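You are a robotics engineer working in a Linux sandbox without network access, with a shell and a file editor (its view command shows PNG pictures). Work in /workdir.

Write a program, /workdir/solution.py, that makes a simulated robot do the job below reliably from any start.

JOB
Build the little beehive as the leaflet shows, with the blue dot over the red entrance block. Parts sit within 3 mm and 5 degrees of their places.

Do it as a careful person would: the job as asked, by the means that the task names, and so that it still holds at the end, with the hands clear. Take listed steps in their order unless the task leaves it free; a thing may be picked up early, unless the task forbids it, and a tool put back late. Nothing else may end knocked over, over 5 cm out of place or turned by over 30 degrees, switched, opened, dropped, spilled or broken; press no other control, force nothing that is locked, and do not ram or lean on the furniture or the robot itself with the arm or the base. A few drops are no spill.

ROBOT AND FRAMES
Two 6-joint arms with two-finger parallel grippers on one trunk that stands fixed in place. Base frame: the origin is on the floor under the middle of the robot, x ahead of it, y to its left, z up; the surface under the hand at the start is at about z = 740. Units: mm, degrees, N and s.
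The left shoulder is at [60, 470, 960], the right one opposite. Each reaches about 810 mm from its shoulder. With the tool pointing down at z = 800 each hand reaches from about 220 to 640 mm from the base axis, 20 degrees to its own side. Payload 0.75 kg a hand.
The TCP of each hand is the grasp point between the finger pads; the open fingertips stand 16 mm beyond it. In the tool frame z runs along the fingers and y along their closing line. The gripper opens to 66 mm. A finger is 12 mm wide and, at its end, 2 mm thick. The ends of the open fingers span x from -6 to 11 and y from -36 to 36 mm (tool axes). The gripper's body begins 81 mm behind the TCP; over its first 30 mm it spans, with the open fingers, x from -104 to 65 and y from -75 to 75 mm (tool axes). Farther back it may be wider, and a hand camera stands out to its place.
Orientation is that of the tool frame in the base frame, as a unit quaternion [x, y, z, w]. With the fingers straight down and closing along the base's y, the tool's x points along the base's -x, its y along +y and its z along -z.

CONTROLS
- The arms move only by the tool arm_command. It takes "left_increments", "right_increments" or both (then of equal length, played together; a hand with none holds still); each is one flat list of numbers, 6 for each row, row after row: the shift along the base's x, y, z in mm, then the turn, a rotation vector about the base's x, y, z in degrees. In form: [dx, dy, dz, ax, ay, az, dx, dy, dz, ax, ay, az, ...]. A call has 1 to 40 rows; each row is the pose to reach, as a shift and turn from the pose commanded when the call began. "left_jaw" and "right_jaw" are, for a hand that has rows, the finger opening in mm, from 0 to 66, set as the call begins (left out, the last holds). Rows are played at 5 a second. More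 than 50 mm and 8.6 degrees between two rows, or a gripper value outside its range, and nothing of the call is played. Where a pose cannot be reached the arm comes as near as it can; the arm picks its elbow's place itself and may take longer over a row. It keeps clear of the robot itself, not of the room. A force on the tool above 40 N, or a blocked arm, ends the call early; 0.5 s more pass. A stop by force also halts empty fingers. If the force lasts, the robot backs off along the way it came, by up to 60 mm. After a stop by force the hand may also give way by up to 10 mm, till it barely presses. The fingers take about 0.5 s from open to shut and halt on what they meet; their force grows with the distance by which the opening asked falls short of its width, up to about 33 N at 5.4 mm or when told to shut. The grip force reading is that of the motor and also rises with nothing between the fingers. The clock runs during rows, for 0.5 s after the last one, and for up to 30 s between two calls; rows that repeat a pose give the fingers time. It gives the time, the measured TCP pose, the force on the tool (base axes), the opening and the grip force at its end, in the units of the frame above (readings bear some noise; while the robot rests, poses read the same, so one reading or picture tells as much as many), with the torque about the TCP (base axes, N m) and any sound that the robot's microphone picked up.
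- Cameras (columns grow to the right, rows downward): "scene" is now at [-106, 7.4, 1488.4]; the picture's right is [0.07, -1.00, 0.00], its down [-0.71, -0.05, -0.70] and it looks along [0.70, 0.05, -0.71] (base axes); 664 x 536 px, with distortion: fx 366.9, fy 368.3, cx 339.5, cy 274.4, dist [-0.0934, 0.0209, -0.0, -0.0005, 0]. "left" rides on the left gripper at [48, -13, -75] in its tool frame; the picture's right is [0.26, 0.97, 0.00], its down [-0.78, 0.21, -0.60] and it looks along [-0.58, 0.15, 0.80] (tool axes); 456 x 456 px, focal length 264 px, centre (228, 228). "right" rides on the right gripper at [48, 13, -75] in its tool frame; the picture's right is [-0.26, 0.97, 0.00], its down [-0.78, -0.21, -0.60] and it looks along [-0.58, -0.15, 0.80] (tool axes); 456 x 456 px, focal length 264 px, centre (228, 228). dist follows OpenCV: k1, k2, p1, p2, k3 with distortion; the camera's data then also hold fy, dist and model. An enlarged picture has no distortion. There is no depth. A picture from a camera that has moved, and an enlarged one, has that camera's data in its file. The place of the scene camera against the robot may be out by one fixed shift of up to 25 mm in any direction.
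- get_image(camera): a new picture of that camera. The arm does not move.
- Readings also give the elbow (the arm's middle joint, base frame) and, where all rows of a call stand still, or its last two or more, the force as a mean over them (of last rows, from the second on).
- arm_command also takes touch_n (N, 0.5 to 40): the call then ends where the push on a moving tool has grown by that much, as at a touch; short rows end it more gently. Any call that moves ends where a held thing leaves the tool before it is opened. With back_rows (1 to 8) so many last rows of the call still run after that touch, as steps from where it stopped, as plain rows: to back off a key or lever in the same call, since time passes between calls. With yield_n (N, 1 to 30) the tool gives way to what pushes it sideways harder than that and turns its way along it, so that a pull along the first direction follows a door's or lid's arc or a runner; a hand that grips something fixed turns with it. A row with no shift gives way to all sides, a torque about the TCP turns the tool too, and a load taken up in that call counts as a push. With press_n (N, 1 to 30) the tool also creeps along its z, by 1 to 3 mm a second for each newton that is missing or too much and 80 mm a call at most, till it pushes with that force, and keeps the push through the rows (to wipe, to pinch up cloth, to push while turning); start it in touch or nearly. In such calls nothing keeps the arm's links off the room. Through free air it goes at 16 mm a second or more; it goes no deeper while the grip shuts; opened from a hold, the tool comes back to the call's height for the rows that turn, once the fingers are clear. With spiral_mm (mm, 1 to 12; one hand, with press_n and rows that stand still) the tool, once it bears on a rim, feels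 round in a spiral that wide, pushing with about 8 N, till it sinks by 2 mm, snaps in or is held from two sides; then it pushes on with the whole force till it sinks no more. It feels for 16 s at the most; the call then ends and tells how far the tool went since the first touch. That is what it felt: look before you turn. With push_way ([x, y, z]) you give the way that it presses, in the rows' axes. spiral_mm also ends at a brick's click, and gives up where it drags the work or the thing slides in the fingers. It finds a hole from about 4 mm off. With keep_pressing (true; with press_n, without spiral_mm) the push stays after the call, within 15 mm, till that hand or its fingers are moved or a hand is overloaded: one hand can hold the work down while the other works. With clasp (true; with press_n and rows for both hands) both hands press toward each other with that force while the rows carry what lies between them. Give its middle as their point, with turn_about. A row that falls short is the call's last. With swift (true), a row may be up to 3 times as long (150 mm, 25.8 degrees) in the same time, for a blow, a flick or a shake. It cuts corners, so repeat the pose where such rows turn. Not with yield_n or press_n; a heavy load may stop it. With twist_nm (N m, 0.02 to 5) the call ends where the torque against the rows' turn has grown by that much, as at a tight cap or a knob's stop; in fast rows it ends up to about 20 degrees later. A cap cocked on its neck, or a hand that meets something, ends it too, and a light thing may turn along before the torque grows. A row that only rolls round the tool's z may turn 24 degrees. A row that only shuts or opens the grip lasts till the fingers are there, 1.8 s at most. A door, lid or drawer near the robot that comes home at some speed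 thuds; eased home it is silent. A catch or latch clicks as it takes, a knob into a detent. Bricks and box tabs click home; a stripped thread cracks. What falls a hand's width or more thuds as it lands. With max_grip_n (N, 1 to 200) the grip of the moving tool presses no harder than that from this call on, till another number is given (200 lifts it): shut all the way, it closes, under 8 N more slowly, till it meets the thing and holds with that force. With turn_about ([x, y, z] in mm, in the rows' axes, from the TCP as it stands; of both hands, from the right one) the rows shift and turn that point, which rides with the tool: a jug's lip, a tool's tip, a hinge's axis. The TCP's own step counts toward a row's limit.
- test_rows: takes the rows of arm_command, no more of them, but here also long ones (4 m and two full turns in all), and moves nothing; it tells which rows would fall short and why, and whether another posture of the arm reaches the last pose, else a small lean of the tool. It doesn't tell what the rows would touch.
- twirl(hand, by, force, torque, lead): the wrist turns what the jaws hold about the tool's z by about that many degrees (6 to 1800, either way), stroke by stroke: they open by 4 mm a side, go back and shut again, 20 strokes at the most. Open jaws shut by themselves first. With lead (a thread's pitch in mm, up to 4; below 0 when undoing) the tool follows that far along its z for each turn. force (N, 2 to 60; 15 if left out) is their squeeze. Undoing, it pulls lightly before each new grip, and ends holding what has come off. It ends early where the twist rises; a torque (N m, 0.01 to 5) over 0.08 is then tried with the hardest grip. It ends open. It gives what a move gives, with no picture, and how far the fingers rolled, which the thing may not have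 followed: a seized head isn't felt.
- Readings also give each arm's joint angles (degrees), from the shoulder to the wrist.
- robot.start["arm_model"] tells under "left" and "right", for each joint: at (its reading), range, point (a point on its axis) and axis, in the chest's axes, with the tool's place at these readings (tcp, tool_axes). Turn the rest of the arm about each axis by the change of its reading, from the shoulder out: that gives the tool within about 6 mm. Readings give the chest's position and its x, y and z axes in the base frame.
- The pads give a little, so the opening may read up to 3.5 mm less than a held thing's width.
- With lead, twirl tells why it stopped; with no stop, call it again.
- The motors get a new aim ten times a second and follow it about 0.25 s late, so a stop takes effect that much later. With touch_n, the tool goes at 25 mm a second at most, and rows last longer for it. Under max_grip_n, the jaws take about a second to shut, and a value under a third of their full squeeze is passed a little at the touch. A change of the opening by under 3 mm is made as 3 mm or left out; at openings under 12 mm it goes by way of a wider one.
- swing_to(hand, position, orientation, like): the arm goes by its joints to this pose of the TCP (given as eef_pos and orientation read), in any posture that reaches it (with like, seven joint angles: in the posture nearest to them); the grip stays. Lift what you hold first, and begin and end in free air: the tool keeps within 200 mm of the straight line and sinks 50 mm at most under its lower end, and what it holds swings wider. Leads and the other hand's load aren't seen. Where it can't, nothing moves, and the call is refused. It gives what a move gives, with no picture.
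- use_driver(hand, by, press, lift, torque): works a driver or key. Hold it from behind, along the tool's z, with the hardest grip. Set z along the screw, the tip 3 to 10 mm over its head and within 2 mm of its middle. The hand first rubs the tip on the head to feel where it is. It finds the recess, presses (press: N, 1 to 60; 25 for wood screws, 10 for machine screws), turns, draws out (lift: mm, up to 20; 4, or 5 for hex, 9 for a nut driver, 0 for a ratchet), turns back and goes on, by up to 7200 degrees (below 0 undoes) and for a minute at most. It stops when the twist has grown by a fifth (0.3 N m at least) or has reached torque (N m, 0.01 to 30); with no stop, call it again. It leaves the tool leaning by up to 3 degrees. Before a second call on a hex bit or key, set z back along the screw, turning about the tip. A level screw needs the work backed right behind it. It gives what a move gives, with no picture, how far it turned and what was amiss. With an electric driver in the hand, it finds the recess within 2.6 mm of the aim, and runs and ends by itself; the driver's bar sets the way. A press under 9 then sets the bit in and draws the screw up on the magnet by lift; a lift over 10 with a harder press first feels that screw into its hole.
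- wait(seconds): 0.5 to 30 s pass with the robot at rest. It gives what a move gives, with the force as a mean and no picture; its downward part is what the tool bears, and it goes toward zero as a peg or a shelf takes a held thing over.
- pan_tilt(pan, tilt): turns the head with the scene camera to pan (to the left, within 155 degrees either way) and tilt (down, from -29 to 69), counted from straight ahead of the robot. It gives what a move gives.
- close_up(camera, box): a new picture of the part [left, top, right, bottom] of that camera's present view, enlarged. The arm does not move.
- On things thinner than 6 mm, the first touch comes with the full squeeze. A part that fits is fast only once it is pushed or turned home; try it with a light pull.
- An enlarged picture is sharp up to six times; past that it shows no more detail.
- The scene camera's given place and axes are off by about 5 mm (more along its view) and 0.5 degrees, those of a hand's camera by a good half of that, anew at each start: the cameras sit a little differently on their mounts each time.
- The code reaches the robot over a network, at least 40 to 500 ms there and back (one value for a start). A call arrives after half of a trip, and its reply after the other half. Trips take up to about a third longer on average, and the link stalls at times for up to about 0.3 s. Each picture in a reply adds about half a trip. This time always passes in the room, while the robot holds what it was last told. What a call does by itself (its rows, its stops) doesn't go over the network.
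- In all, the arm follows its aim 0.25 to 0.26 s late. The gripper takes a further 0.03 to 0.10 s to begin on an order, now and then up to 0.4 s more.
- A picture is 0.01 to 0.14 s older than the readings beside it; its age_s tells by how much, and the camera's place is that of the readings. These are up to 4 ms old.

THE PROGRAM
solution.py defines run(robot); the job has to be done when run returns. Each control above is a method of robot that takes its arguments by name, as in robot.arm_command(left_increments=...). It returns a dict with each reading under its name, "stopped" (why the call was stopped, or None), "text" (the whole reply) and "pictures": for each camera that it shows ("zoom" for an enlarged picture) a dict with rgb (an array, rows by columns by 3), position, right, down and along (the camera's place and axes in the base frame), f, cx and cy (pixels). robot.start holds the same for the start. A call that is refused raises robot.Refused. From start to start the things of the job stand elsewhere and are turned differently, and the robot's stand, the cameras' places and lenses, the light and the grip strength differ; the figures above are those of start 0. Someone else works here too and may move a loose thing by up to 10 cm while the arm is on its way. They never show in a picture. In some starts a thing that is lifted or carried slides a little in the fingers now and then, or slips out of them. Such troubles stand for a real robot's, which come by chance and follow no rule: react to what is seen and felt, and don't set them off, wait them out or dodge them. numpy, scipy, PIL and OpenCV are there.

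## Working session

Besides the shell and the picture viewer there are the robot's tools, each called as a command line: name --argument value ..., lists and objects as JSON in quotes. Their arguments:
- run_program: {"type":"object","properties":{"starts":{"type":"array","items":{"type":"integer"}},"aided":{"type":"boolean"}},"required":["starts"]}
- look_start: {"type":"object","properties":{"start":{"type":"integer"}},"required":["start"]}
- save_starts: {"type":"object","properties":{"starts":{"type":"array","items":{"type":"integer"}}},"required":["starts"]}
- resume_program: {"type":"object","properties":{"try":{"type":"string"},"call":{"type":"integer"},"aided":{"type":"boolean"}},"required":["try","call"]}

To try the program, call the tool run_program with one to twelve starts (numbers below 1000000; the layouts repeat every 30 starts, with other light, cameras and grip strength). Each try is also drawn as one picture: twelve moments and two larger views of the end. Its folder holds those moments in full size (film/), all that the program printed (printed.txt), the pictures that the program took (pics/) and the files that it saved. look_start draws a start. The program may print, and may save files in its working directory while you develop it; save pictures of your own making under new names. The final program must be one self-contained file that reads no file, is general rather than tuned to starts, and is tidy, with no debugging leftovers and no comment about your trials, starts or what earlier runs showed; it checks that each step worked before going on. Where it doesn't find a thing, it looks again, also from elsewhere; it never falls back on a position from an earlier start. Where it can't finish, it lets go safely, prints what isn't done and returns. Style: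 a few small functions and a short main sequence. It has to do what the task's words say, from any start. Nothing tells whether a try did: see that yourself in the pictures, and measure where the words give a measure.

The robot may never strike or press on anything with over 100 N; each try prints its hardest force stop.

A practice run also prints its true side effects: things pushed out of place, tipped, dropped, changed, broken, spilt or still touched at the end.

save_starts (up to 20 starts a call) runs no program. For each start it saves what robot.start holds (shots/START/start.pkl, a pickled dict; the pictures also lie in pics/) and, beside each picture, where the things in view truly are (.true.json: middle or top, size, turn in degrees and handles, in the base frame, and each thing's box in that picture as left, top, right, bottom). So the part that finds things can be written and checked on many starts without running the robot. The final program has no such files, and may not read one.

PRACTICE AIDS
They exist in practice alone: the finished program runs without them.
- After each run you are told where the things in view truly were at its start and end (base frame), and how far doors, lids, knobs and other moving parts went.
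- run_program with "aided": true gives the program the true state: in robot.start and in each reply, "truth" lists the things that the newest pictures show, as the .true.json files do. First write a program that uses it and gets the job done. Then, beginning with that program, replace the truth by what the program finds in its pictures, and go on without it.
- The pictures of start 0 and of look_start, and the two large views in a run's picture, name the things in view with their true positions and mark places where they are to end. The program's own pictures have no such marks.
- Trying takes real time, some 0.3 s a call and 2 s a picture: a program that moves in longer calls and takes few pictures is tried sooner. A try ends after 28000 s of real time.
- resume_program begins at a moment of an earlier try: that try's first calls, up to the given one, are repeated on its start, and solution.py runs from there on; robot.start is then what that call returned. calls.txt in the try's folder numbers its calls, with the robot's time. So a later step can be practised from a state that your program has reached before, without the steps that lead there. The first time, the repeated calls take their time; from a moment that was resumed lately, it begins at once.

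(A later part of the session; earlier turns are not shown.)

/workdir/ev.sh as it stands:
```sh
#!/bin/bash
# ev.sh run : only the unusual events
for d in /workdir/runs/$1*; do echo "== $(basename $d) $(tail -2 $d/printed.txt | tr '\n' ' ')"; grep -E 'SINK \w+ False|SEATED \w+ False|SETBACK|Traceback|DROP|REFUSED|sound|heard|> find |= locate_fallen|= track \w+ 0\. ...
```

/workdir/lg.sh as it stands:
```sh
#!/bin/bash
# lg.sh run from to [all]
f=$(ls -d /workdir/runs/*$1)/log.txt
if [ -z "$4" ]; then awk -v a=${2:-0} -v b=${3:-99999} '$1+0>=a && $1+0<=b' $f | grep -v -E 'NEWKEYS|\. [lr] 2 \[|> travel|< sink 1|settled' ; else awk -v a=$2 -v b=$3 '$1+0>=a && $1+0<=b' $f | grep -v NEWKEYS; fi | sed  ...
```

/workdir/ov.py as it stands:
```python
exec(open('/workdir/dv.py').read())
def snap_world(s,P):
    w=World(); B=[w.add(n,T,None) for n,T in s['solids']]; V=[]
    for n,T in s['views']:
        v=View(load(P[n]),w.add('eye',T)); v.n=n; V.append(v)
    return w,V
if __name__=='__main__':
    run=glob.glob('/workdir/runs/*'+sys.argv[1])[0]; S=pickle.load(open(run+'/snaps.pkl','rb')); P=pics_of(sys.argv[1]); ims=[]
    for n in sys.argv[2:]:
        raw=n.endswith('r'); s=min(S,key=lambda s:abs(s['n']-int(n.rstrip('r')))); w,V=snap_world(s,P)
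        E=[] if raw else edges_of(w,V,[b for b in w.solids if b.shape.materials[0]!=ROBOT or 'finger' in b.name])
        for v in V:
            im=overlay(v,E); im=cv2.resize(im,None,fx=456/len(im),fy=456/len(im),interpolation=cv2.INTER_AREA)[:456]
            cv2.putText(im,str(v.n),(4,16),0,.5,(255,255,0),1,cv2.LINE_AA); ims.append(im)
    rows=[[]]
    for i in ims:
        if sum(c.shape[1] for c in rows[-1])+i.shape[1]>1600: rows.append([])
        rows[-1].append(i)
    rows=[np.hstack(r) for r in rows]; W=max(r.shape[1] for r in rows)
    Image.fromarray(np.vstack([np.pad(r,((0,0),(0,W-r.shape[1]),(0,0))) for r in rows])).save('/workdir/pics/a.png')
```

View /workdir/pics/a.png

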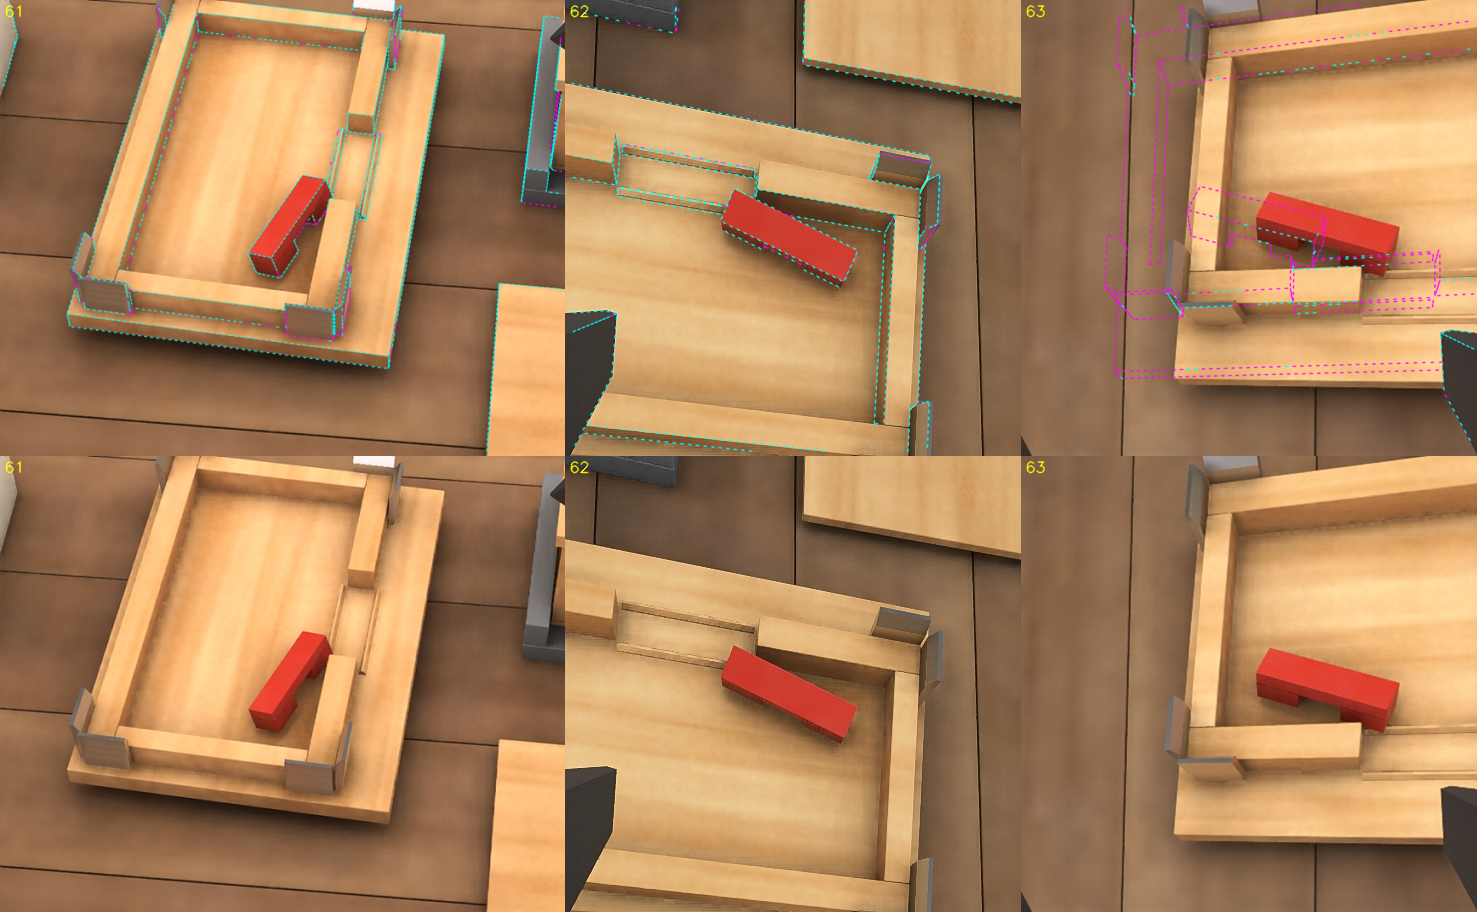

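View /workdir/runs/014_start53/film.png

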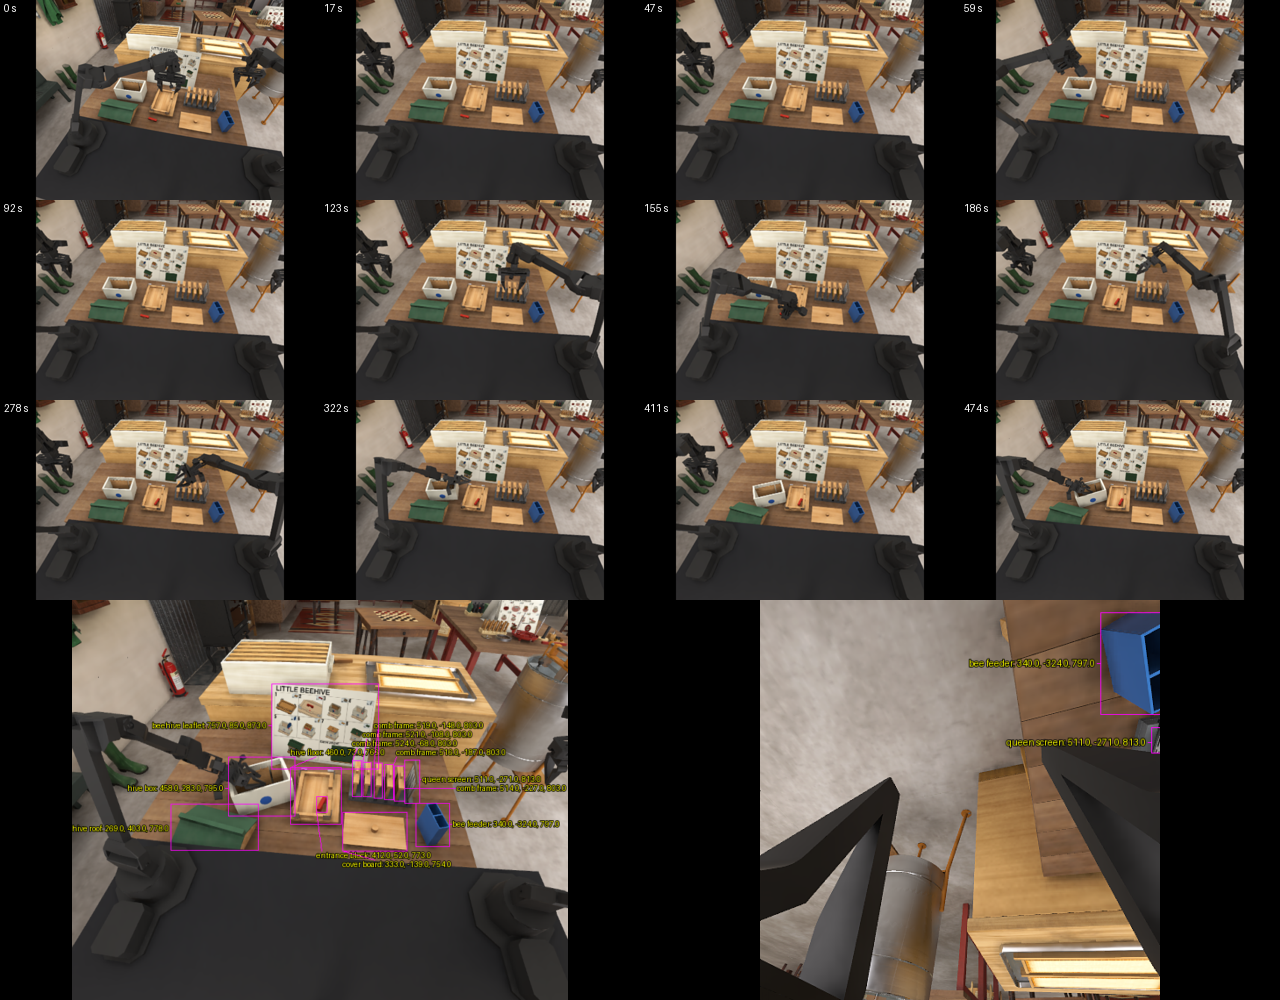

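```bash
cd /workdir && ./lg.sh 014_start53 0 56 | cut -c1-220
```

```text
 1 1 . swing_to 
 2 4 . swing_to 
 3 5 . pan_tilt 
 4 5 . get_image 
 4 5 > survey
 5 5 > spot scene roof
 5 5 = best_fit roof 0.67 [0.67] [329.7 431.9 740.] [0. 0. 87.9] d [-14.6 6.6 0. 0. 0. -20.1] TRUE d=[-16.7 -24.9 -0.] yaw -92.0 tilt 0 z [740.0, 816.0]
 6 5 = best_fit roof 0.59 [0.59] [329.3 431.5 740.] [-0. -0.1 88.1] d [-0.5 0.3 0. -0. -0.1 0.3] TRUE d=[-16.3 -24.4 -0.] yaw -92.0 tilt 0 z [740.0, 816.0]
 6 5 < spot 1.00 cpu 4.9
 6 5 > spot scene feeder
 6 5 = best_fit feeder 0.78 [0.78] [357.3 -301.7 740.] [0. 0. -76.4] d [20.4 -2.2 0. 0. 0. 127.6] TRUE d=[-17.3 -22.3 -0.] yaw -75.0 tilt 0 z [740.0, 854.0]
 7 5 = best_fit feeder 0.87 [0.87] [356.8 -301.2 740.] [-0. -0. -75.1] d [-0.5 -0.3 -0. -0. -0. 1.3] TRUE d=[-16.9 -22.8 0.] yaw -75.0 tilt 0 z [740.0, 854.0]
 7 5 < spot 1.00 cpu 3.8
 7 5 > spot scene leaflet
 7 5 = best_fit leaflet 0.75 [0.75] [778.9 108. 740.] [0. 0. -94.6] d [-23.8 -6.1 -0. 0. 0. 5.4] 
 8 5 = best_fit leaflet 0.52 [0.52] [780. 108. 740.] [-0. -0. -94.6] d [-0.2 1.2 0. -0. -0. -0.1] 
 8 5 < spot 1.00 cpu 2.5
 8 5 > spot scene box
 8 5 = best_fit box 0.75 [0.75] [518. 396.8 740.] [0. 0. -89.2] d [-5.9 -3.1 0. 0. 0. -5.2] TRUE d=[-17.8 -23.8 -0.] yaw -89.0 tilt 0 z [740.0, 850.0]
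 9 5 = best_fit box 0.80 [0.8] [517.8 397.1 740.] [-0. 0.1 -89.] d [-0.2 -0.2 -0. -0. 0.1 0.1] TRUE d=[-17.6 -24. 0.] yaw -89.0 tilt 0 z [740.0, 850.0]
 9 5 < spot 1.00 cpu 7.4
 9 5 > spot scene rack
 9 5 = best_fit rack 0.66 [0.65] [535.4 -144.9 740.] [0. 0. -93.8] d [5.8 289.5 0. 0. 0. 62.2] 
 10 5 = best_fit rack 0.66 [0.67] [535.5 -144.5 739.9] [-0. 0. -93.5] d [-0.4 0.1 -0.1 -0. 0. 0.2] 
 10 5 < spot 1.00 cpu 16.1
 10 5 > spot scene floor
 10 5 = best_fit floor 0.69 [0.69] [478.9 131.8 740.] [0. 0. -3.5] d [-19.4 -18.4 -0. 0. 0. -87.5] TRUE d=[-18.3 -23.3 -5.8] yaw -4.0 tilt 0 z [740.0, 792.0]
 11 5 = best_fit floor 0.71 [0.71] [478.5 131.9 740.] [0. 0.1 -3.6] d [-0.5 0.1 0. 0. 0.1 -0.1] TRUE d=[-17.8 -23.4 -5.9] yaw -4.0 tilt 0 z [740.0, 792.0]
 11 5 < spot 1.00 cpu 6.2
 11 5 > spot scene board
 11 5 = best_fit board 0.88 [0.88] [352.2 -116.4 740.] [0. 0. -91.2] d [-22.8 -1.6 -0. 0. 0. -7.2] TRUE d=[-19.2 -22.6 0.] yaw -91.0 tilt 0 z [740.0, 768.0]
 12 5 = best_fit board 0.90 [0.9] [351.4 -116.2 740.] [-0. 0. -91.1] d [-0.2 -0.7 -0. -0. 0. 0.1] TRUE d=[-18.4 -22.8 0.] yaw -91.0 tilt 0 z [740.0, 768.0]
 12 5 < spot 1.00 cpu 3.0
 12 5 > spot scene block
 12 5 = best_fit block 0.63 [0.64] [314.2 174.8 740.] [0. 0. -99.2] d [1. 1.5 0. -0. 0. -15.2] TRUE d=[-17.2 -21.8 0.2] yaw 81.0 tilt 0 z [740.0, 755.0]
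 13 5 = best_fit block 0.75 [0.75] [315.1 176.1 740.] [0. 0. -99.3] d [-1.5 0.7 -0. 0. 0. -0.1] TRUE d=[-18.1 -23.1 0.3] yaw 81.0 tilt 0 z [740.0, 755.0]
 13 5 < spot 1.00 cpu 1.5
 13 5 > calibrate left
 14 59 . l 33 [111.9 -163. -43.4 32. 16.8 -117.1] at [399.1, 359.1, 1039.6] F [-4.0, 4.5, -1.9] op 65.9 0.2 
 16 63 . l 15 [-71.1 -220.6 -8.7 6.5 -8.8 -49.8] at [329.5, 140.3, 1030.6] F [-2.9, 5.9, -0.9] op 65.9 0.0 
 18 72 . l 40 [32.5 56.3 -27.1 -58.5 10. 154.1] at [359.5, 194.4, 1002.2] F [-4.3, 3.9, -1.7] op 65.9 0.1 
 19 78 . l 25 [31.2 8.9 35.1 -11.5 31.3 75.3] at [391.1, 202.3, 1036.8] F [-7.7, 2.6, -3.3] op 65.9 0.1 
 21 82 . l 19 [-64.8 -85.1 -18. 6.6 -9.5 -70.6] at [330.0, 119.6, 1019.7] F [-9.7, 10.0, -3.6] op 65.9 0.0 
 22 82 = fit 2 0.83
 22 82 = fit 2 0.83
 22 82 = fit 2 0.83
 22 82 = fit 13 0.77
 22 82 = fit 13 0.77
 22 82 = fit 13 0.77
 22 82 = fit 13 0.76
 22 82 = fit 13 0.76
 22 82 = fit 13 0.76
 22 82 = fit 13 0.76
 22 82 = fit 13 0.76
 22 82 = fit 13 0.76
 22 82 = fit 13 0.76
 22 82 = fit 13 0.76
 22 82 = fit 13 0.76
 23 92 . l 21 [-42.5 404.1 71.8 1.4 -21.1 0.6] at [287.8, 521.2, 1096.7] F [5.8, 0.5, 4.5] op 65.9 0.1 
 23 92 < calibrate cpu 5.5
 23 92 > calibrate right
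 24 100 . r 33 [111.9 163. -43.4 -32. 16.8 117.1] at [398.7, -359.6, 1039.1] F [-4.4, -3.7, -2.0] op 65.9 0.0 
 26 103 . r 15 [-71.2 221.3 -8.1 -6.3 -8.9 49.9] at [329.2, -141.2, 1029.3] F [-2.4, -9.7, -2.8] op 65.9 0.0 
 28 112 . r 40 [33.2 -56.4 -26.8 59. 10.3 -154.] at [359.5, -193.7, 1003.0] F [-7.6, -6.1, -3.0] op 65.9 0.0 
 29 118 . r 25 [31.2 -9.1 34.9 11.8 31.3 -75.3] at [391.1, -202.0, 1037.4] F [-8.8, -3.7, -3.2] op 65.9 0.1 
 31 123 . r 19 [-65. 85. -18.9 -6.4 -9.3 70.7] at [330.0, -119.0, 1019.4] F [-9.5, -9.9, -4.6] op 65.9 0.1 
 32 123 = fit 2 0.76
 32 123 = fit 2 0.76
 32 123 = fit 2 0.76
 32 123 = fit 13 0.52
 32 123 = fit 13 0.52
 32 123 = fit 13 0.52
 32 123 = fit 13 0.66
 32 123 = fit 13 0.66
 32 123 = fit 13 0.40
 32 123 = fit 13 0.17
 32 123 = fit 13 0.19
 32 123 = fit 13 0.14
 32 123 = fit 13 0.27
 32 123 = fit 13 0.27
 32 123 = fit 13 0.26
 33 134 . r 22 [-42.9 -404.7 72. -1.8 -21.2 -0.5] at [289.0, -518.9, 1096.6] F [6.4, -0.7, 4.0] op 65.9 0.0 
 33 134 < calibrate cpu 6.3
 33 134 < survey cpu 57.7
 33 134 > review
 34 134 > choose_plan block
 34 134 < choose_plan P(0.3 V(left 0.1 G(15,[0. 0. 13.],tilt 20,side 0)) V(left 0.3 G(15,[0. 0. 13.],tilt 20,side 0)) [472.7 70.6 763.9] [-0. -0.1 177.2]) cpu 5.5
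 34 134 > pick block V(left 0.1 G(15,[0. 0. 13.],tilt 20,side 0))
 34 134 > close_on left block G(15,[0. 0. 13.],tilt 20,side 0) 33.00
 35 146 . l 29 [-1.1 -389.3 -295.6 15.7 17.8 -97.9] at [285.5, 132.3, 802.1] F [1.5, -1.2, 3.4] op 65.9 0.1 
 36 147 . l 3 [2.4 -2. 4.7 -0.7 -0.2 0.] {'left_jaw': 33.0} at [285.5, 133.1, 801.5] F [0.1, -0.9, 0.2] op 33.0 0.1 
 38 147 = track block 0.73 [0.72, 0.69] [311.5 169.9 740.1] [0. 0. -98.7] d [0.2 -0.2 0. 0. 0. -0.] TRUE d=[-14.5 -16.9 0.2] yaw 81.0 tilt 0 z [740.0, 755.0]
 39 149 . l 6 [6.8 14.7 -25.7 0.4 -0.3 1.] at [292.6, 143.6, 779.9] F [0.7, -1.5, 3.0] op 33.0 0.0 
 41 149 = track block 0.76 [0.76, 0.7] [311.5 170. 740.1] [0. 0. -98.6] d [-0. -0. 0. 0. 0. 0.] TRUE d=[-14.5 -17. 0.2] yaw 81.0 tilt 0 z [740.0, 755.0]
 42 152 . l 6 [0.9 7.3 -19.2 -0.2 -0.2 0.2] at [293.2, 151.0, 761.3] F [0.9, -1.0, 3.5] op 33.0 0.1 
 43 153 . l 3 [0.2 -4.3 4.9 -0.7 -0.2 -0.4] {'left_jaw': 0.0} at [293.4, 150.9, 761.2] F [0.4, -1.3, 1.0] op 13.9 29.2 
 44 155 . l 6 [0.3 -1.2 25.7 -0.6 -0.1 -0.3] at [293.6, 151.2, 780.7] F [3.0, -6.1, -6.4] op 13.9 28.8 
 44 155 > place block V(left 0.3 G(15,[0. 0. 13.],tilt 20,side 0))
 44 155 > viewpoint right
 45 164 . r 34 [210.1 458.5 -87.5 17.1 50.9 -105.1] at [498.4, -66.2, 999.4] F [-17.4, -9.8, -4.3] op 65.9 0.0 
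 46 169 . l 21 [132.7 -78.5 52.2 -4.2 -1.7 -71.2] at [423.6, 71.4, 836.9] F [-8.3, 9.6, 0.4] op 13.9 28.8 
 46 169 DROP block [445.3 86.1 816.4] [0.7 -3. -169.2]
 47 170 . l 3 [0. 0. 0. 0. -0. -0.] {'left_jaw': 27.9} at [424.3, 70.9, 836.5] F [-5.1, 7.0, 0.2] op 27.9 0.0 
 48 172 . l 3 [0. 0. 0. 0. -0. -0.] {'left_jaw': 0.0} at [424.9, 70.1, 836.7] F [-3.3, 4.6, 1.2] op 0.0 23.0 
 48 172 ! travel Trouble('practice drop')
 48 172 ! place Trouble('practice drop')
 48 172 SETBACK Setback: practice drop.
 48 172 > recover
 49 173 . wait 
 50 174 . wait 
 50 174 > let_go left 14.00
 51 175 . l 3 [-2.2 0.3 2.6 -0.1 0. 0.2] {'left_jaw': 14.0} at [425.1, 70.6, 836.7] F [1.5, -2.4, -0.2] op 14.0 0.0 
 52 177 . l 8 [-16.4 -4.1 54.5 -0.5 -0.4 -0.8] at [408.7, 70.9, 879.3] F [-0.2, 0.6, -4.9] op 14.0 0.1 
 53 186 . l 40 [-102.4 446.7 191.6 -25. 2.6 158.5] at [311.1, 509.2, 1091.4] F [6.7, 0.5, 4.8] op 14.0 0.1 
 54 188 . l 5 [-22.9 9.8 3.8 -1.1 0.1 9.8] at [287.0, 520.4, 1096.1] F [3.7, 1.7, 3.2] op 14.0 0.1 
 55 195 . r 33 [-211. -456.6 85.8 -16.6 -51.5 104.9] at [287.0, -518.1, 1095.1] F [5.4, -1.2, 4.7] op 65.9 0.0 
 55 195 > review
 56 195 > find block
 56 195 > find_fallen block
```

```bash
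cd /workdir; for d in runs/013* runs/014*; do echo "$(basename $d) $(grep -E '= fit (2|13)' $d/log.txt | awk '{printf "%s ", $NF}' | awk '{for(i=1;i<=NF;i+=3){m=$i; if($(i+1)>m)m=$(i+1); if($(i+2)>m)m=$(i+2); printf "%s ", m}}') $(grep -m1 '= track block' $d/log.txt | grep -o 'TRUE d=[^]]*]') $(grep -m1 '= best_fit block' $d/log.txt | grep -o 'TRUE d=[^]]*]')"; done; grep -h errors runs/013*/log.txt runs/014_start5[04]/log.txt | sed -E 's/ +/ /g; s/sag.*//' | cut -d' ' -f4-; cat dv.py
```

```text
013_start31 0.83 0.79 0.70 0.67 0.69 0.78 0.71 0.67 0.69 0.62  TRUE d=[-3.1  0.4  0.3] TRUE d=[-3.7  0.   0.2]
013_start33 0.76 0.70 0.71 0.67 0.67 0.70 0.85 0.74 0.73 0.74  TRUE d=[  7.3 -11.7   0.1] TRUE d=[  7.8 -15.6   0.2]
013_start35 0.70 0.71 0.72 0.72 0.69 0.74 0.69 0.66 0.66 0.65  TRUE d=[ 4.5 -4.1  0.4] TRUE d=[ 7.2 -5.3  0.2]
013_start36 0.74 0.70 0.68 0.64 0.68 0.70 0.81 0.72 0.73 0.68  TRUE d=[ -9.3 -12.4   0.3] TRUE d=[ -6.4 -15.3   0.2]
013_start37 0.75 0.74 0.71 0.73 0.72 0.75 0.68 0.65 0.69 0.64  TRUE d=[ 3.1 -5.2  0.1] TRUE d=[ 5.3 -6.3  0.3]
013_start38 0.66 0.68 0.68 0.71 0.69 0.75 0.75 0.66 0.71 0.65  TRUE d=[-2.9  8.8  0.1] TRUE d=[-1.9 10.7  0.2]
013_start40 0.80 0.72 0.67 0.71 0.65 0.79 0.77 0.64 0.72 0.66  TRUE d=[-12.   -0.6   0.2] TRUE d=[-14.   -0.3   0.2]
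013_start41 0.76 0.69 0.69 0.71 0.64 0.77 0.70 0.65 0.65 0.67  TRUE d=[ 6.4 -6.2  0.1] TRUE d=[ 7.6 -8.8  0.2]
013_start42 0.64 0.77 0.73 0.74 0.73 0.71 0.65 0.65 0.64 0.66  TRUE d=[4.1 1.3 0.3] TRUE d=[7.7 1.5 0.2]
013_start46 0.75 0.76 0.72 0.68 0.73 0.78 0.79 0.72 0.71 0.68  TRUE d=[-6.8 -1.   0.2] TRUE d=[-8.7 -0.3  0.2]
013_start47 0.82 0.72 0.69 0.68 0.70 0.80 0.65 0.60 0.66 0.63  TRUE d=[-4.7  1.6  0. ] TRUE d=[-4.9  2.7  0.2]
013_start49 0.72 0.69 0.71 0.74 0.73 0.76 0.75 0.69 0.77 0.72  TRUE d=[ 1.1 -4.5  0.2] TRUE d=[-1.6 -4.4  0.2]
014_start50 0.76 0.67 0.63 0.64 0.70 0.73 0.67 0.64 0.69 0.59  TRUE d=[  0.5 -12.4   0.2] TRUE d=[ -0.4 -16.1   0.3]
014_start51 0.71 0.73 0.73 0.76 0.76 0.60 0.73 0.66 0.66 0.66  TRUE d=[-0.7 -4.8  0.3] TRUE d=[-2.3 -5.7  0.2]
014_start53 0.83 0.77 0.76 0.76 0.76 0.76 0.52 0.66 0.19 0.27  TRUE d=[-14.5 -16.9   0.2] TRUE d=[-17.2 -21.8   0.2]
014_start54 0.76 0.67 0.63 0.66 0.66 0.68 0.74 0.72 0.74 0.69  TRUE d=[-13.1  -7.5   0.2] TRUE d=[-15.9 -10.2   0.2]
014_start55 0.82 0.72 0.69 0.70 0.71 0.66 0.62 0.71 0.76 0.73  TRUE d=[ -5.3 -15.7   0.1] TRUE d=[ -7.3 -20.9   0.2]
014_start56 0.62 0.69 0.68 0.65 0.71 0.65 0.62 0.59 0.60 0.61  TRUE d=[ 7.7 -0.2  0.2] TRUE d=[11.1 -0.6  0.2]
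left errors [-0.4 -0.4 -0.5 0.7 1. -2.3] base [ 5.8 -0.5 0.2 0. 0.7 -0. ] 
right errors [-0.2 -0.1 -0.5 -0.1 -0. -2.3] base [-1.3 0.1 -0.2 -0. 0.2 -0. ] 
left errors [ 0.3 -0.3 0.1 0.6 -0.1 -0. ] base [-8.3 8.4 1.2 0.1 0.4 -0. ] 
right errors [ 1. 0.5 -0.2 -1.8 1.7 0.3] base [ 3.5 9.3 0.3 -0. -0.3 0. ] 
left errors [ 1.3 -0.1 0.1 -2.7 -0.5 -1.6] base [-8.2 5.3 0.8 -0.1 0.1 -0. ] 
right errors [ 0.1 0.2 -0. 0.7 -0.9 -1. ] base [-4.5 3.1 -0.3 -0. -0.2 0. ] 
left errors [ 0.3 -0.1 -0.2 -0.6 -4.6 -0.4] base [-9.9 10.9 -0.1 0.1 0.2 -0. ] 
right errors [ 0.3 -0.2 0.2 -0.1 -0.5 -1.5] base [11.2 8.7 -0.3 0. 0.1 -0. ] 
left errors [ 0.9 0.1 0.2 -2. -0.8 -2.6] base [-6. 5.5 1.9 -0. -0.1 -0. ] 
right errors [-0.8 -0.3 0.1 3.3 -1.5 1.7] base [-4.5 1. 1.3 0.1 0.3 0. ] 
left errors [-0.7 -0.3 0.1 1.2 -1.1 -1.6] base [ 2.9 -7.7 0.9 -0. 0.4 -0. ] 
right errors [ 0.1 -0.2 -0.2 -1.4 -1.9 -0.3] base [-7.7 -6. 0.7 -0.2 0.4 0. ] 
left errors [ 1. 0.3 0.1 -2.9 -1.3 0.7] base [ 8.2 3. 1.4 -0.1 -0.3 0. ] 
right errors [-0.6 0.3 -0.5 2. -0.7 -0.2] base [ 8. -1.6 -0.4 0.2 -0.1 -0. ] 
left errors [-0.3 0.2 0.1 1.7 0.3 2.8] base [-5.3 4.1 1.2 0.2 -0.1 0. ] 
right errors [ 0.3 -0. -0.7 0.1 0.8 -4.7] base [-3.2 4.3 0.5 -0. 0.5 0. ] 
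left errors [ 0.4 -0.5 -0.2 0.1 -1.5 -4.1] base [-11.9 -5.3 1. -0.1 0.7 -0. ] 
right errors [ 0.5 0.4 -0.5 -0.4 -1.9 -0.9] base [-7.2 -4.5 0.2 -0. -0.2 0. ] 
left errors [ 0.4 0.3 -0.4 -1.1 0.2 -1.1] base [ 6. 1.7 0.7 -0. -0. 0. ] 
right errors [-0.2 -0.4 0.1 0.9 0.5 -2.3] base [ 9.8 -0.5 -0.3 0.1 0.2 0. ] 
left errors [ 0.7 0. -0.6 -2.7 0.7 5. ] base [ 5.2 0.8 -0.3 -0.1 0.2 0. ] 
right errors [-0.5 -0.4 -0.2 0.9 -1.1 2.1] base [-2.6 -3. 0.3 0.1 0.5 0. ] 
left errors [ 0.1 0.3 0.3 -0.8 -1.5 -0.1] base [-3.4 5.5 1.5 0.1 -0.3 0. ] 
right errors [-1.1 0. -0.4 2.9 2.8 -1.8] base [ 4.6 1.3 -0.4 0.1 0.2 0. ] 
left errors [ 0. 0.2 -0.6 1.9 2.6 4.1] base [ 1.6 8.9 -0.5 0.2 0.1 -0. ] 
right errors [ 0.6 -0.3 -0.2 0.2 -0.7 1.4] base [ 4.1 9.7 0.5 -0. 0.4 0. ] 
left errors [ 0.6 -0.3 -0.1 -0.8 -0.5 -1. ] base [ 8. 7.1 0. 0. 0.2 -0. ] 
right errors [ 0.9 0.2 -0.2 -1.7 -0.8 -0.1] base [12.4 7.5 -0.6 -0.1 -0.2 0. ] 
import pickle,json,time,sys,os,glob
os.environ['OMP_NUM_THREADS']='1'; os.environ['OPENBLAS_NUM_THREADS']='1'
from PIL import Image
for f in sorted(glob.glob('/workdir/src/?_*.py')): exec(compile(open(f).read(),f,'exec'))
np.set_printoptions(precision=2,suppress=True,linewidth=170)
def campose(p):
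    T=np.eye(4); T[:3,:3]=Rotation.from_matrix(np.array([p['right'],p['down'],p['along']]).T).as_matrix(); T[:3,3]=p['position']; return T
def truth(s):
    th={}
    for c in ['scene','left','right']:
        for t in json.load(open(f'/workdir/shots/{s%30}/pics/000_{c}.true.json'))['things']: th[(t['name'],tuple(t['centre']))]=t
    out=[]
    for t in th.values():
        n=t['name'].split()[-1]; sh=SHAPES[n]; T=move(*t['centre'])@rz(t['yaw'])@move(*-sh.middle); T[2,3]=t['foot_top_z'][0]
        if n=='screen': T=T@move(-4.3,0,0)@ry(4)
        out.append((n,T))
    return out
def overlay(view,edges,k=1):
    im=cv2.resize(view.rgb,None,fx=k,fy=k,interpolation=cv2.INTER_CUBIC).copy()
    for e in edges:
        if e.view is not view: continue
        off,clear=e.measure(3); sup=clear*np.exp(-.5*(off/np.hypot(.9,.45*e.scale))**2)
        for p,a,s in zip((e.pixels()+.5)*k-.5,e.across,sup):
            t=np.array([-a[1],a[0]])*1.5*k
            cv2.line(im,tuple(((p-t)*16).astype(int).tolist()),tuple(((p+t)*16).astype(int).tolist()),(0,255,255) if s>.4 else (255,0,255),1,cv2.LINE_AA,4)
    return im
def sheet(ims,n,out='/workdir/pics/a.png'):
    w=max(i.shape[1] for i in ims);h=max(i.shape[0] for i in ims)
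    im=np.zeros((h*((len(ims)+n-1)//n),w*n,3),np.uint8)
    for k,i in enumerate(ims): im[h*(k//n):h*(k//n)+i.shape[0],w*(k%n):w*(k%n)+i.shape[1]]=i
    Image.fromarray(im).save(out)
def undist(p):
    K=np.array([[p['f'],0,p['cx']-.5],[0,p['fy'],p['cy']-.5],[0,0,1]]); N=K.copy(); N[1,1]=p['f']
    return dict(p,rgb=cv2.undistort(p['rgb'],K,np.array(p['dist']),None,N))
def pics_of(run):
    run=glob.glob('/workdir/runs/*'+run)[0]; rec=pickle.load(open(run+'/rec.pkl','rb')); fs=sorted((f for f in glob.glob(run+'/pics/*.png') if '/000_' not in f),key=lambda f:int(os.path.basename(f).split('_')[0])); out={}; n=0
    for name,kw,r in rec[1:]:
        if not isinstance(r,dict): continue
        n+=1
        if r.get('pictures') and fs: out[n]=dict(list(r['pictures'].values())[0],file=fs.pop(0),camera=kw['camera'],n=n,truth=r.get('truth'))
    return out
def load(p): return dict(p,rgb=np.array(Image.open(p['file']).convert('RGB')))
```

```bash
cd /workdir && ./ev.sh 014_start51 190 70 | grep -v REFUSED; ./ev.sh 014_start55 190 70 | grep -v REFUSED; ls runs/013_start31/pics | wc -l
```

```text
== 014_start51 Not in place: frame, frame, frame, frame. calls 309 time 1033.6 cpu 471 
 49 179 DROP block [461.4 219.6 827.9] [-0.6 7.1 34.6]
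 51 182 SETBACK Setback: practice drop.
 59 209 > find block
 60 209 = locate_fallen block 0.66 [0.65] [467.6 203.4 775.4] [-1.2 22.4 171.7] d [-2.4 -16.9 -14.1 -35.2 5.3 132.7] TRUE d=[-0.7 -4.6 -0.6] yaw 171.0 tilt 22 z [764.0, 801.0]
 67 238 = locate_fallen block 0.70 [0.69, 0.72, 0.64] [467.8 203.5 774.9] [0.9 -22.1 -8.6] d [0. -0.1 -0.5 -0.4 -0.7 179.8] TRUE d=[-0.9 -4.8 -0.1] yaw 171.0 tilt 22 z [764.0, 801.0]
 157 460 DROP frame [275.7 -6.3 1046.] [-3.9 16.7 6.7]
 158 462 . r 3 [0. 0. 0. -0. -0. 0.] {'right_jaw': 32.8} at [306.6, -58.5, 1138.7] F [-3.2, -1.6, 0.4] op 32.9 0.1 heard=thud
 158 462 NEWKEYS {'heard': 'thud'}
 159 463 SETBACK Setback: practice drop.
 163 471 > find frame
 164 471 = locate_fallen frame 0.78 [0.78] [353.5 24.8 769.9] [179.5 83. 80.2] d [72.7 18. 45.1 97.9 56.8 -59.7] TRUE d=[-0.3 -3.8 0.2] yaw -99.0 tilt 97 z [748.0, 780.0]
 171 501 = locate_fallen frame 0.71 [0.82, 0.63, 0.61] [353.1 24.8 770.6] [179.9 -83. -99.2] d [-0.7 -0.4 -0.1 0.1 0.1 179.9] TRUE d=[0.1 -3.9 -0.4] yaw -99.0 tilt 97 z [748.0, 780.0]
 246 708 DROP frame [660.6 68.8 1206.3] [43. -7.1 -103.3]
 247 710 . l 3 [0. 0. 0. -0. -0. 0.] {'left_jaw': 20.8} at [579.5, 81.8, 1282.3] F [12.3, -13.9, 7.0] op 20.9 0.1 heard=thud
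 248 711 SETBACK Setback: practice drop.
 254 732 > find frame
 255 732 = locate_fallen frame 0.57 [0.53] [483.8 84.9 863.2] [-136.6 -1.9 93.8] d [36.4 -67.7 184.1 26.1 -124.1 114.9] TRUE d=[-17.8 123.2 10.9] yaw -96.0 tilt 0 z [786.0, 888.0]
 261 759 = locate_fallen frame 0.25 [0.21, 0.28, 0.21] [486.6 121.2 814.9] [70.4 82. -118.] d [34.4 37.7 32.3 46.5 -33.6 97.] TRUE d=[-5.2 78.2 19.7] yaw -96.0 tilt 0 z [786.0, 888.0]
 266 795 = locate_fallen frame 0.21 [0.22, 0.16, 0.22] [466. 117.3 836.8] [-26.3 -83.1 19.2] d [-19.8 9.6 20.7 -5.2 2.5 175.5] TRUE d=[15.3 83.3 -5.3] yaw -96.0 tilt 0 z [786.0, 888.0]
 269 835 = locate_fallen frame 0.13 [0.12] [517.3 248.5 797.1] [-160.6 -61.2 37.5] d [-137.4 -102.7 155.6 -56.3 -105.2 38.8] TRUE d=[84.5 -71.6 -26.] yaw -6.0 tilt 87 z [736.0, 761.0]
 274 854 = locate_fallen frame 0.17 [0.02, 0.19, 0.0] [528.1 303.4 1047.2] [77.4 51.3 -127.8] d [239.4 -62.6 -66.6 18.2 129.1 -117.3] TRUE d=[-52.4 -120. -217.2] yaw -96.0 tilt 0 z [786.0, 8
 278 887 = locate_fallen frame 0.25 [0.21, 0.29] [439.2 418.9 1236.1] [167.4 -52.1 -44.4] d [-170.4 56.5 157.1 49.6 131.6 20.7] TRUE d=[-28.5 -176.5 -368.6] yaw -96.0 tilt 0 z [786.0, 888.0]
 278 887 SETBACK Setback: the frame is nowhere to be seen.
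 282 919 > find frame
 283 919 = locate_fallen frame 0.84 [0.0] [542.9 140. 831.2] [-137.1 -27.3 19.2] d [-34.6 -51.2 136.7 -73.2 -104.1 79.3] TRUE d=[77.3 37.5 -50.] yaw -6.0 tilt 87 z [736.0, 761.0]
 288 943 = locate_fallen frame 0.33 [0.63, 0.13, 0.0] [380.6 247.8 830.4] [-86.8 2.7 -97.9] d [-105.1 -150. 66.6 6.7 98.6 59.7] TRUE d=[-0. -33.7 3.8] yaw -96.0 tilt 0 z [786.0, 888.0]
 293 982 = locate_fallen frame 0.25 [0.61, 0.05, 0.17] [459.2 241.1 892.9] [-134. -27.8 83.9] d [-7. -57.8 82.1 35.3 -157.6 -58.] TRUE d=[-2.4 -40.4 -24.6] yaw -96.0 tilt 0 z [786.0, 888.0]
 293 982 SETBACK Setback: row 1 steps farther than a row can; nothing moved.
 295 1015 SETBACK Setback: row 1 steps farther than a row can; nothing moved.
 297 1018 SETBACK Setback: row 1 steps farther than a row can; nothing moved.
 299 1020 SETBACK Setback: row 1 steps farther than a row can; nothing moved.
 301 1023 SETBACK Setback: row 1 steps farther than a row can; nothing moved.
 303 1026 SETBACK Setback: row 10 steps farther than a row can; nothing moved.
 305 1028 SETBACK Setback: row 5 steps farther than a row can; nothing moved.
== 014_start55 Not in place: frame, frame, frame, frame. calls 285 time 923.2 cpu 312 
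 57 197 DROP block [465.6 94.9 769.7] [-0. 0.2 84.]
 59 200 SETBACK Setback: practice drop.
 140 402 DROP frame [493.8 -72. 958.] [-47.4 26.3 178.4]
 141 404 . r 3 [0. 0. 0. 0. 0. 0.] {'right_jaw': 32.9} at [440.1, -117.9, 1045.5] F [5.2, 6.4, 0.4] op 33.0 0.1 heard=thud
 141 404 NEWKEYS {'heard': 'thud'}
 142 406 SETBACK Setback: practice drop.
 146 414 > find frame
 147 414 = locate_fallen frame 0.81 [0.8] [411.5 -57.6 759.3] [1.6 -72.6 51.4] d [111.2 20.5 -36. -28.9 1.1 -128.3] TRUE d=[-2.3 -16.5 -5.5] yaw -128.0 tilt 73 z [745.0, 794.0]
 154 447 = locate_fallen frame 0.80 [0.84, 0.75, 0.74] [415.4 -58.5 753.9] [-0. -73. 53.] d [-4.6 -3.7 -3.2 -0.2 -0.4 0.5] TRUE d=[-6. -15.6 0.2] yaw -128.0 tilt 73 z [745.0, 794.0]
 234 682 DROP frame [355.8 -1.1 926.9] [-0.9 -7.1 -7.2]
 235 684 . l 3 [0. 0. 0. 0. 0. 0.] {'left_jaw': 20.9} at [337.5, -6.5, 1021.8] F [-3.8, 4.4, -0.4] op 21.0 0.2 heard=thud
 236 685 . l 3 [0. 0. 0. 0. 0. 0.] {'left_jaw': 0.0} at [338.6, -7.1, 1022.1] F [-1.3, 3.1, -0.4] op 0.0 23.0 heard=thud
 236 685 SETBACK Setback: practice drop.
 241 704 > find frame
 242 704 = locate_fallen frame 0.74 [0.74] [387.7 6.8 800.7] [56.5 34.6 170.8] d [34.6 11.9 48.6 -32.5 76.5 143.2] TRUE d=[148.3 99.7 13.1] yaw 83.0 tilt 0 z [786.0, 888.0]
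 248 738 = locate_fallen frame 0.47 [0.4, 0.32, 0.44] [490.7 69.2 839.3] [-154.7 -16.5 166.] d [-97.4 -60. 54. 136.7 39.4 55.4] TRUE d=[54.3 99.8 41.9] yaw 83.0 tilt 0 z [786.0, 888.0]
 253 776 = locate_fallen frame 0.34 [0.75, 0.06, 0.02] [412.8 36.4 771.2] [58.2 34.6 170.7] d [45.6 -9.7 98. -135.2 -40.1 -54.4] TRUE d=[122.3 69.3 43.7] yaw 83.0 tilt 0 z [786.0, 888.0]
 256 822 = locate_fallen frame 0.21 [0.21] [88.6 87.3 1115.3] [136.8 -61.3 22.9] d [-226.5 48. 402.9 139.4 5.5 78.5] TRUE d=[394.8 83.2 -260.5] yaw 83.0 tilt 0 z [786.0, 888.0]
 262 856 = locate_fallen frame 0.31 [0.46, 0.19] [113.1 97.2 1091.8] [34.5 -26.4 -4.1] d [-8. -23.4 25.4 -116.3 -20.6 -42.9] TRUE d=[434.6 81.3 -292.4] yaw 83.0 tilt 0 z [786.0, 888.0]
 263 881 SETBACK Setback: the left arm: stopped in row 5 (right hand): the force on the tool passed its limit at 42 N (the readings are from after the stop) (hand on the other arm); the comm
 269 895 > find floor
 269 895 SETBACK Setback: row 1 steps farther than a row can; nothing moved.
 271 899 SETBACK Setback: row 1 steps farther than a row can; nothing moved.
 273 902 SETBACK Setback: row 1 steps farther than a row can; nothing moved.
 275 906 SETBACK Setback: row 1 steps farther than a row can; nothing moved.
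 277 910 SETBACK Setback: row 1 steps farther than a row can; nothing moved.
 279 913 SETBACK Setback: row 1 steps farther than a row can; nothing moved.
 281 916 SETBACK Setback: row 1 steps farther than a row can; nothing moved.
424
```

```bash
cd /workdir && python ov.py 014_start51 255 269r 261r && cp pics/a.png pics/b.png && python ov.py 014_start56 131r 146r 138r
```

```text
(no output)
```

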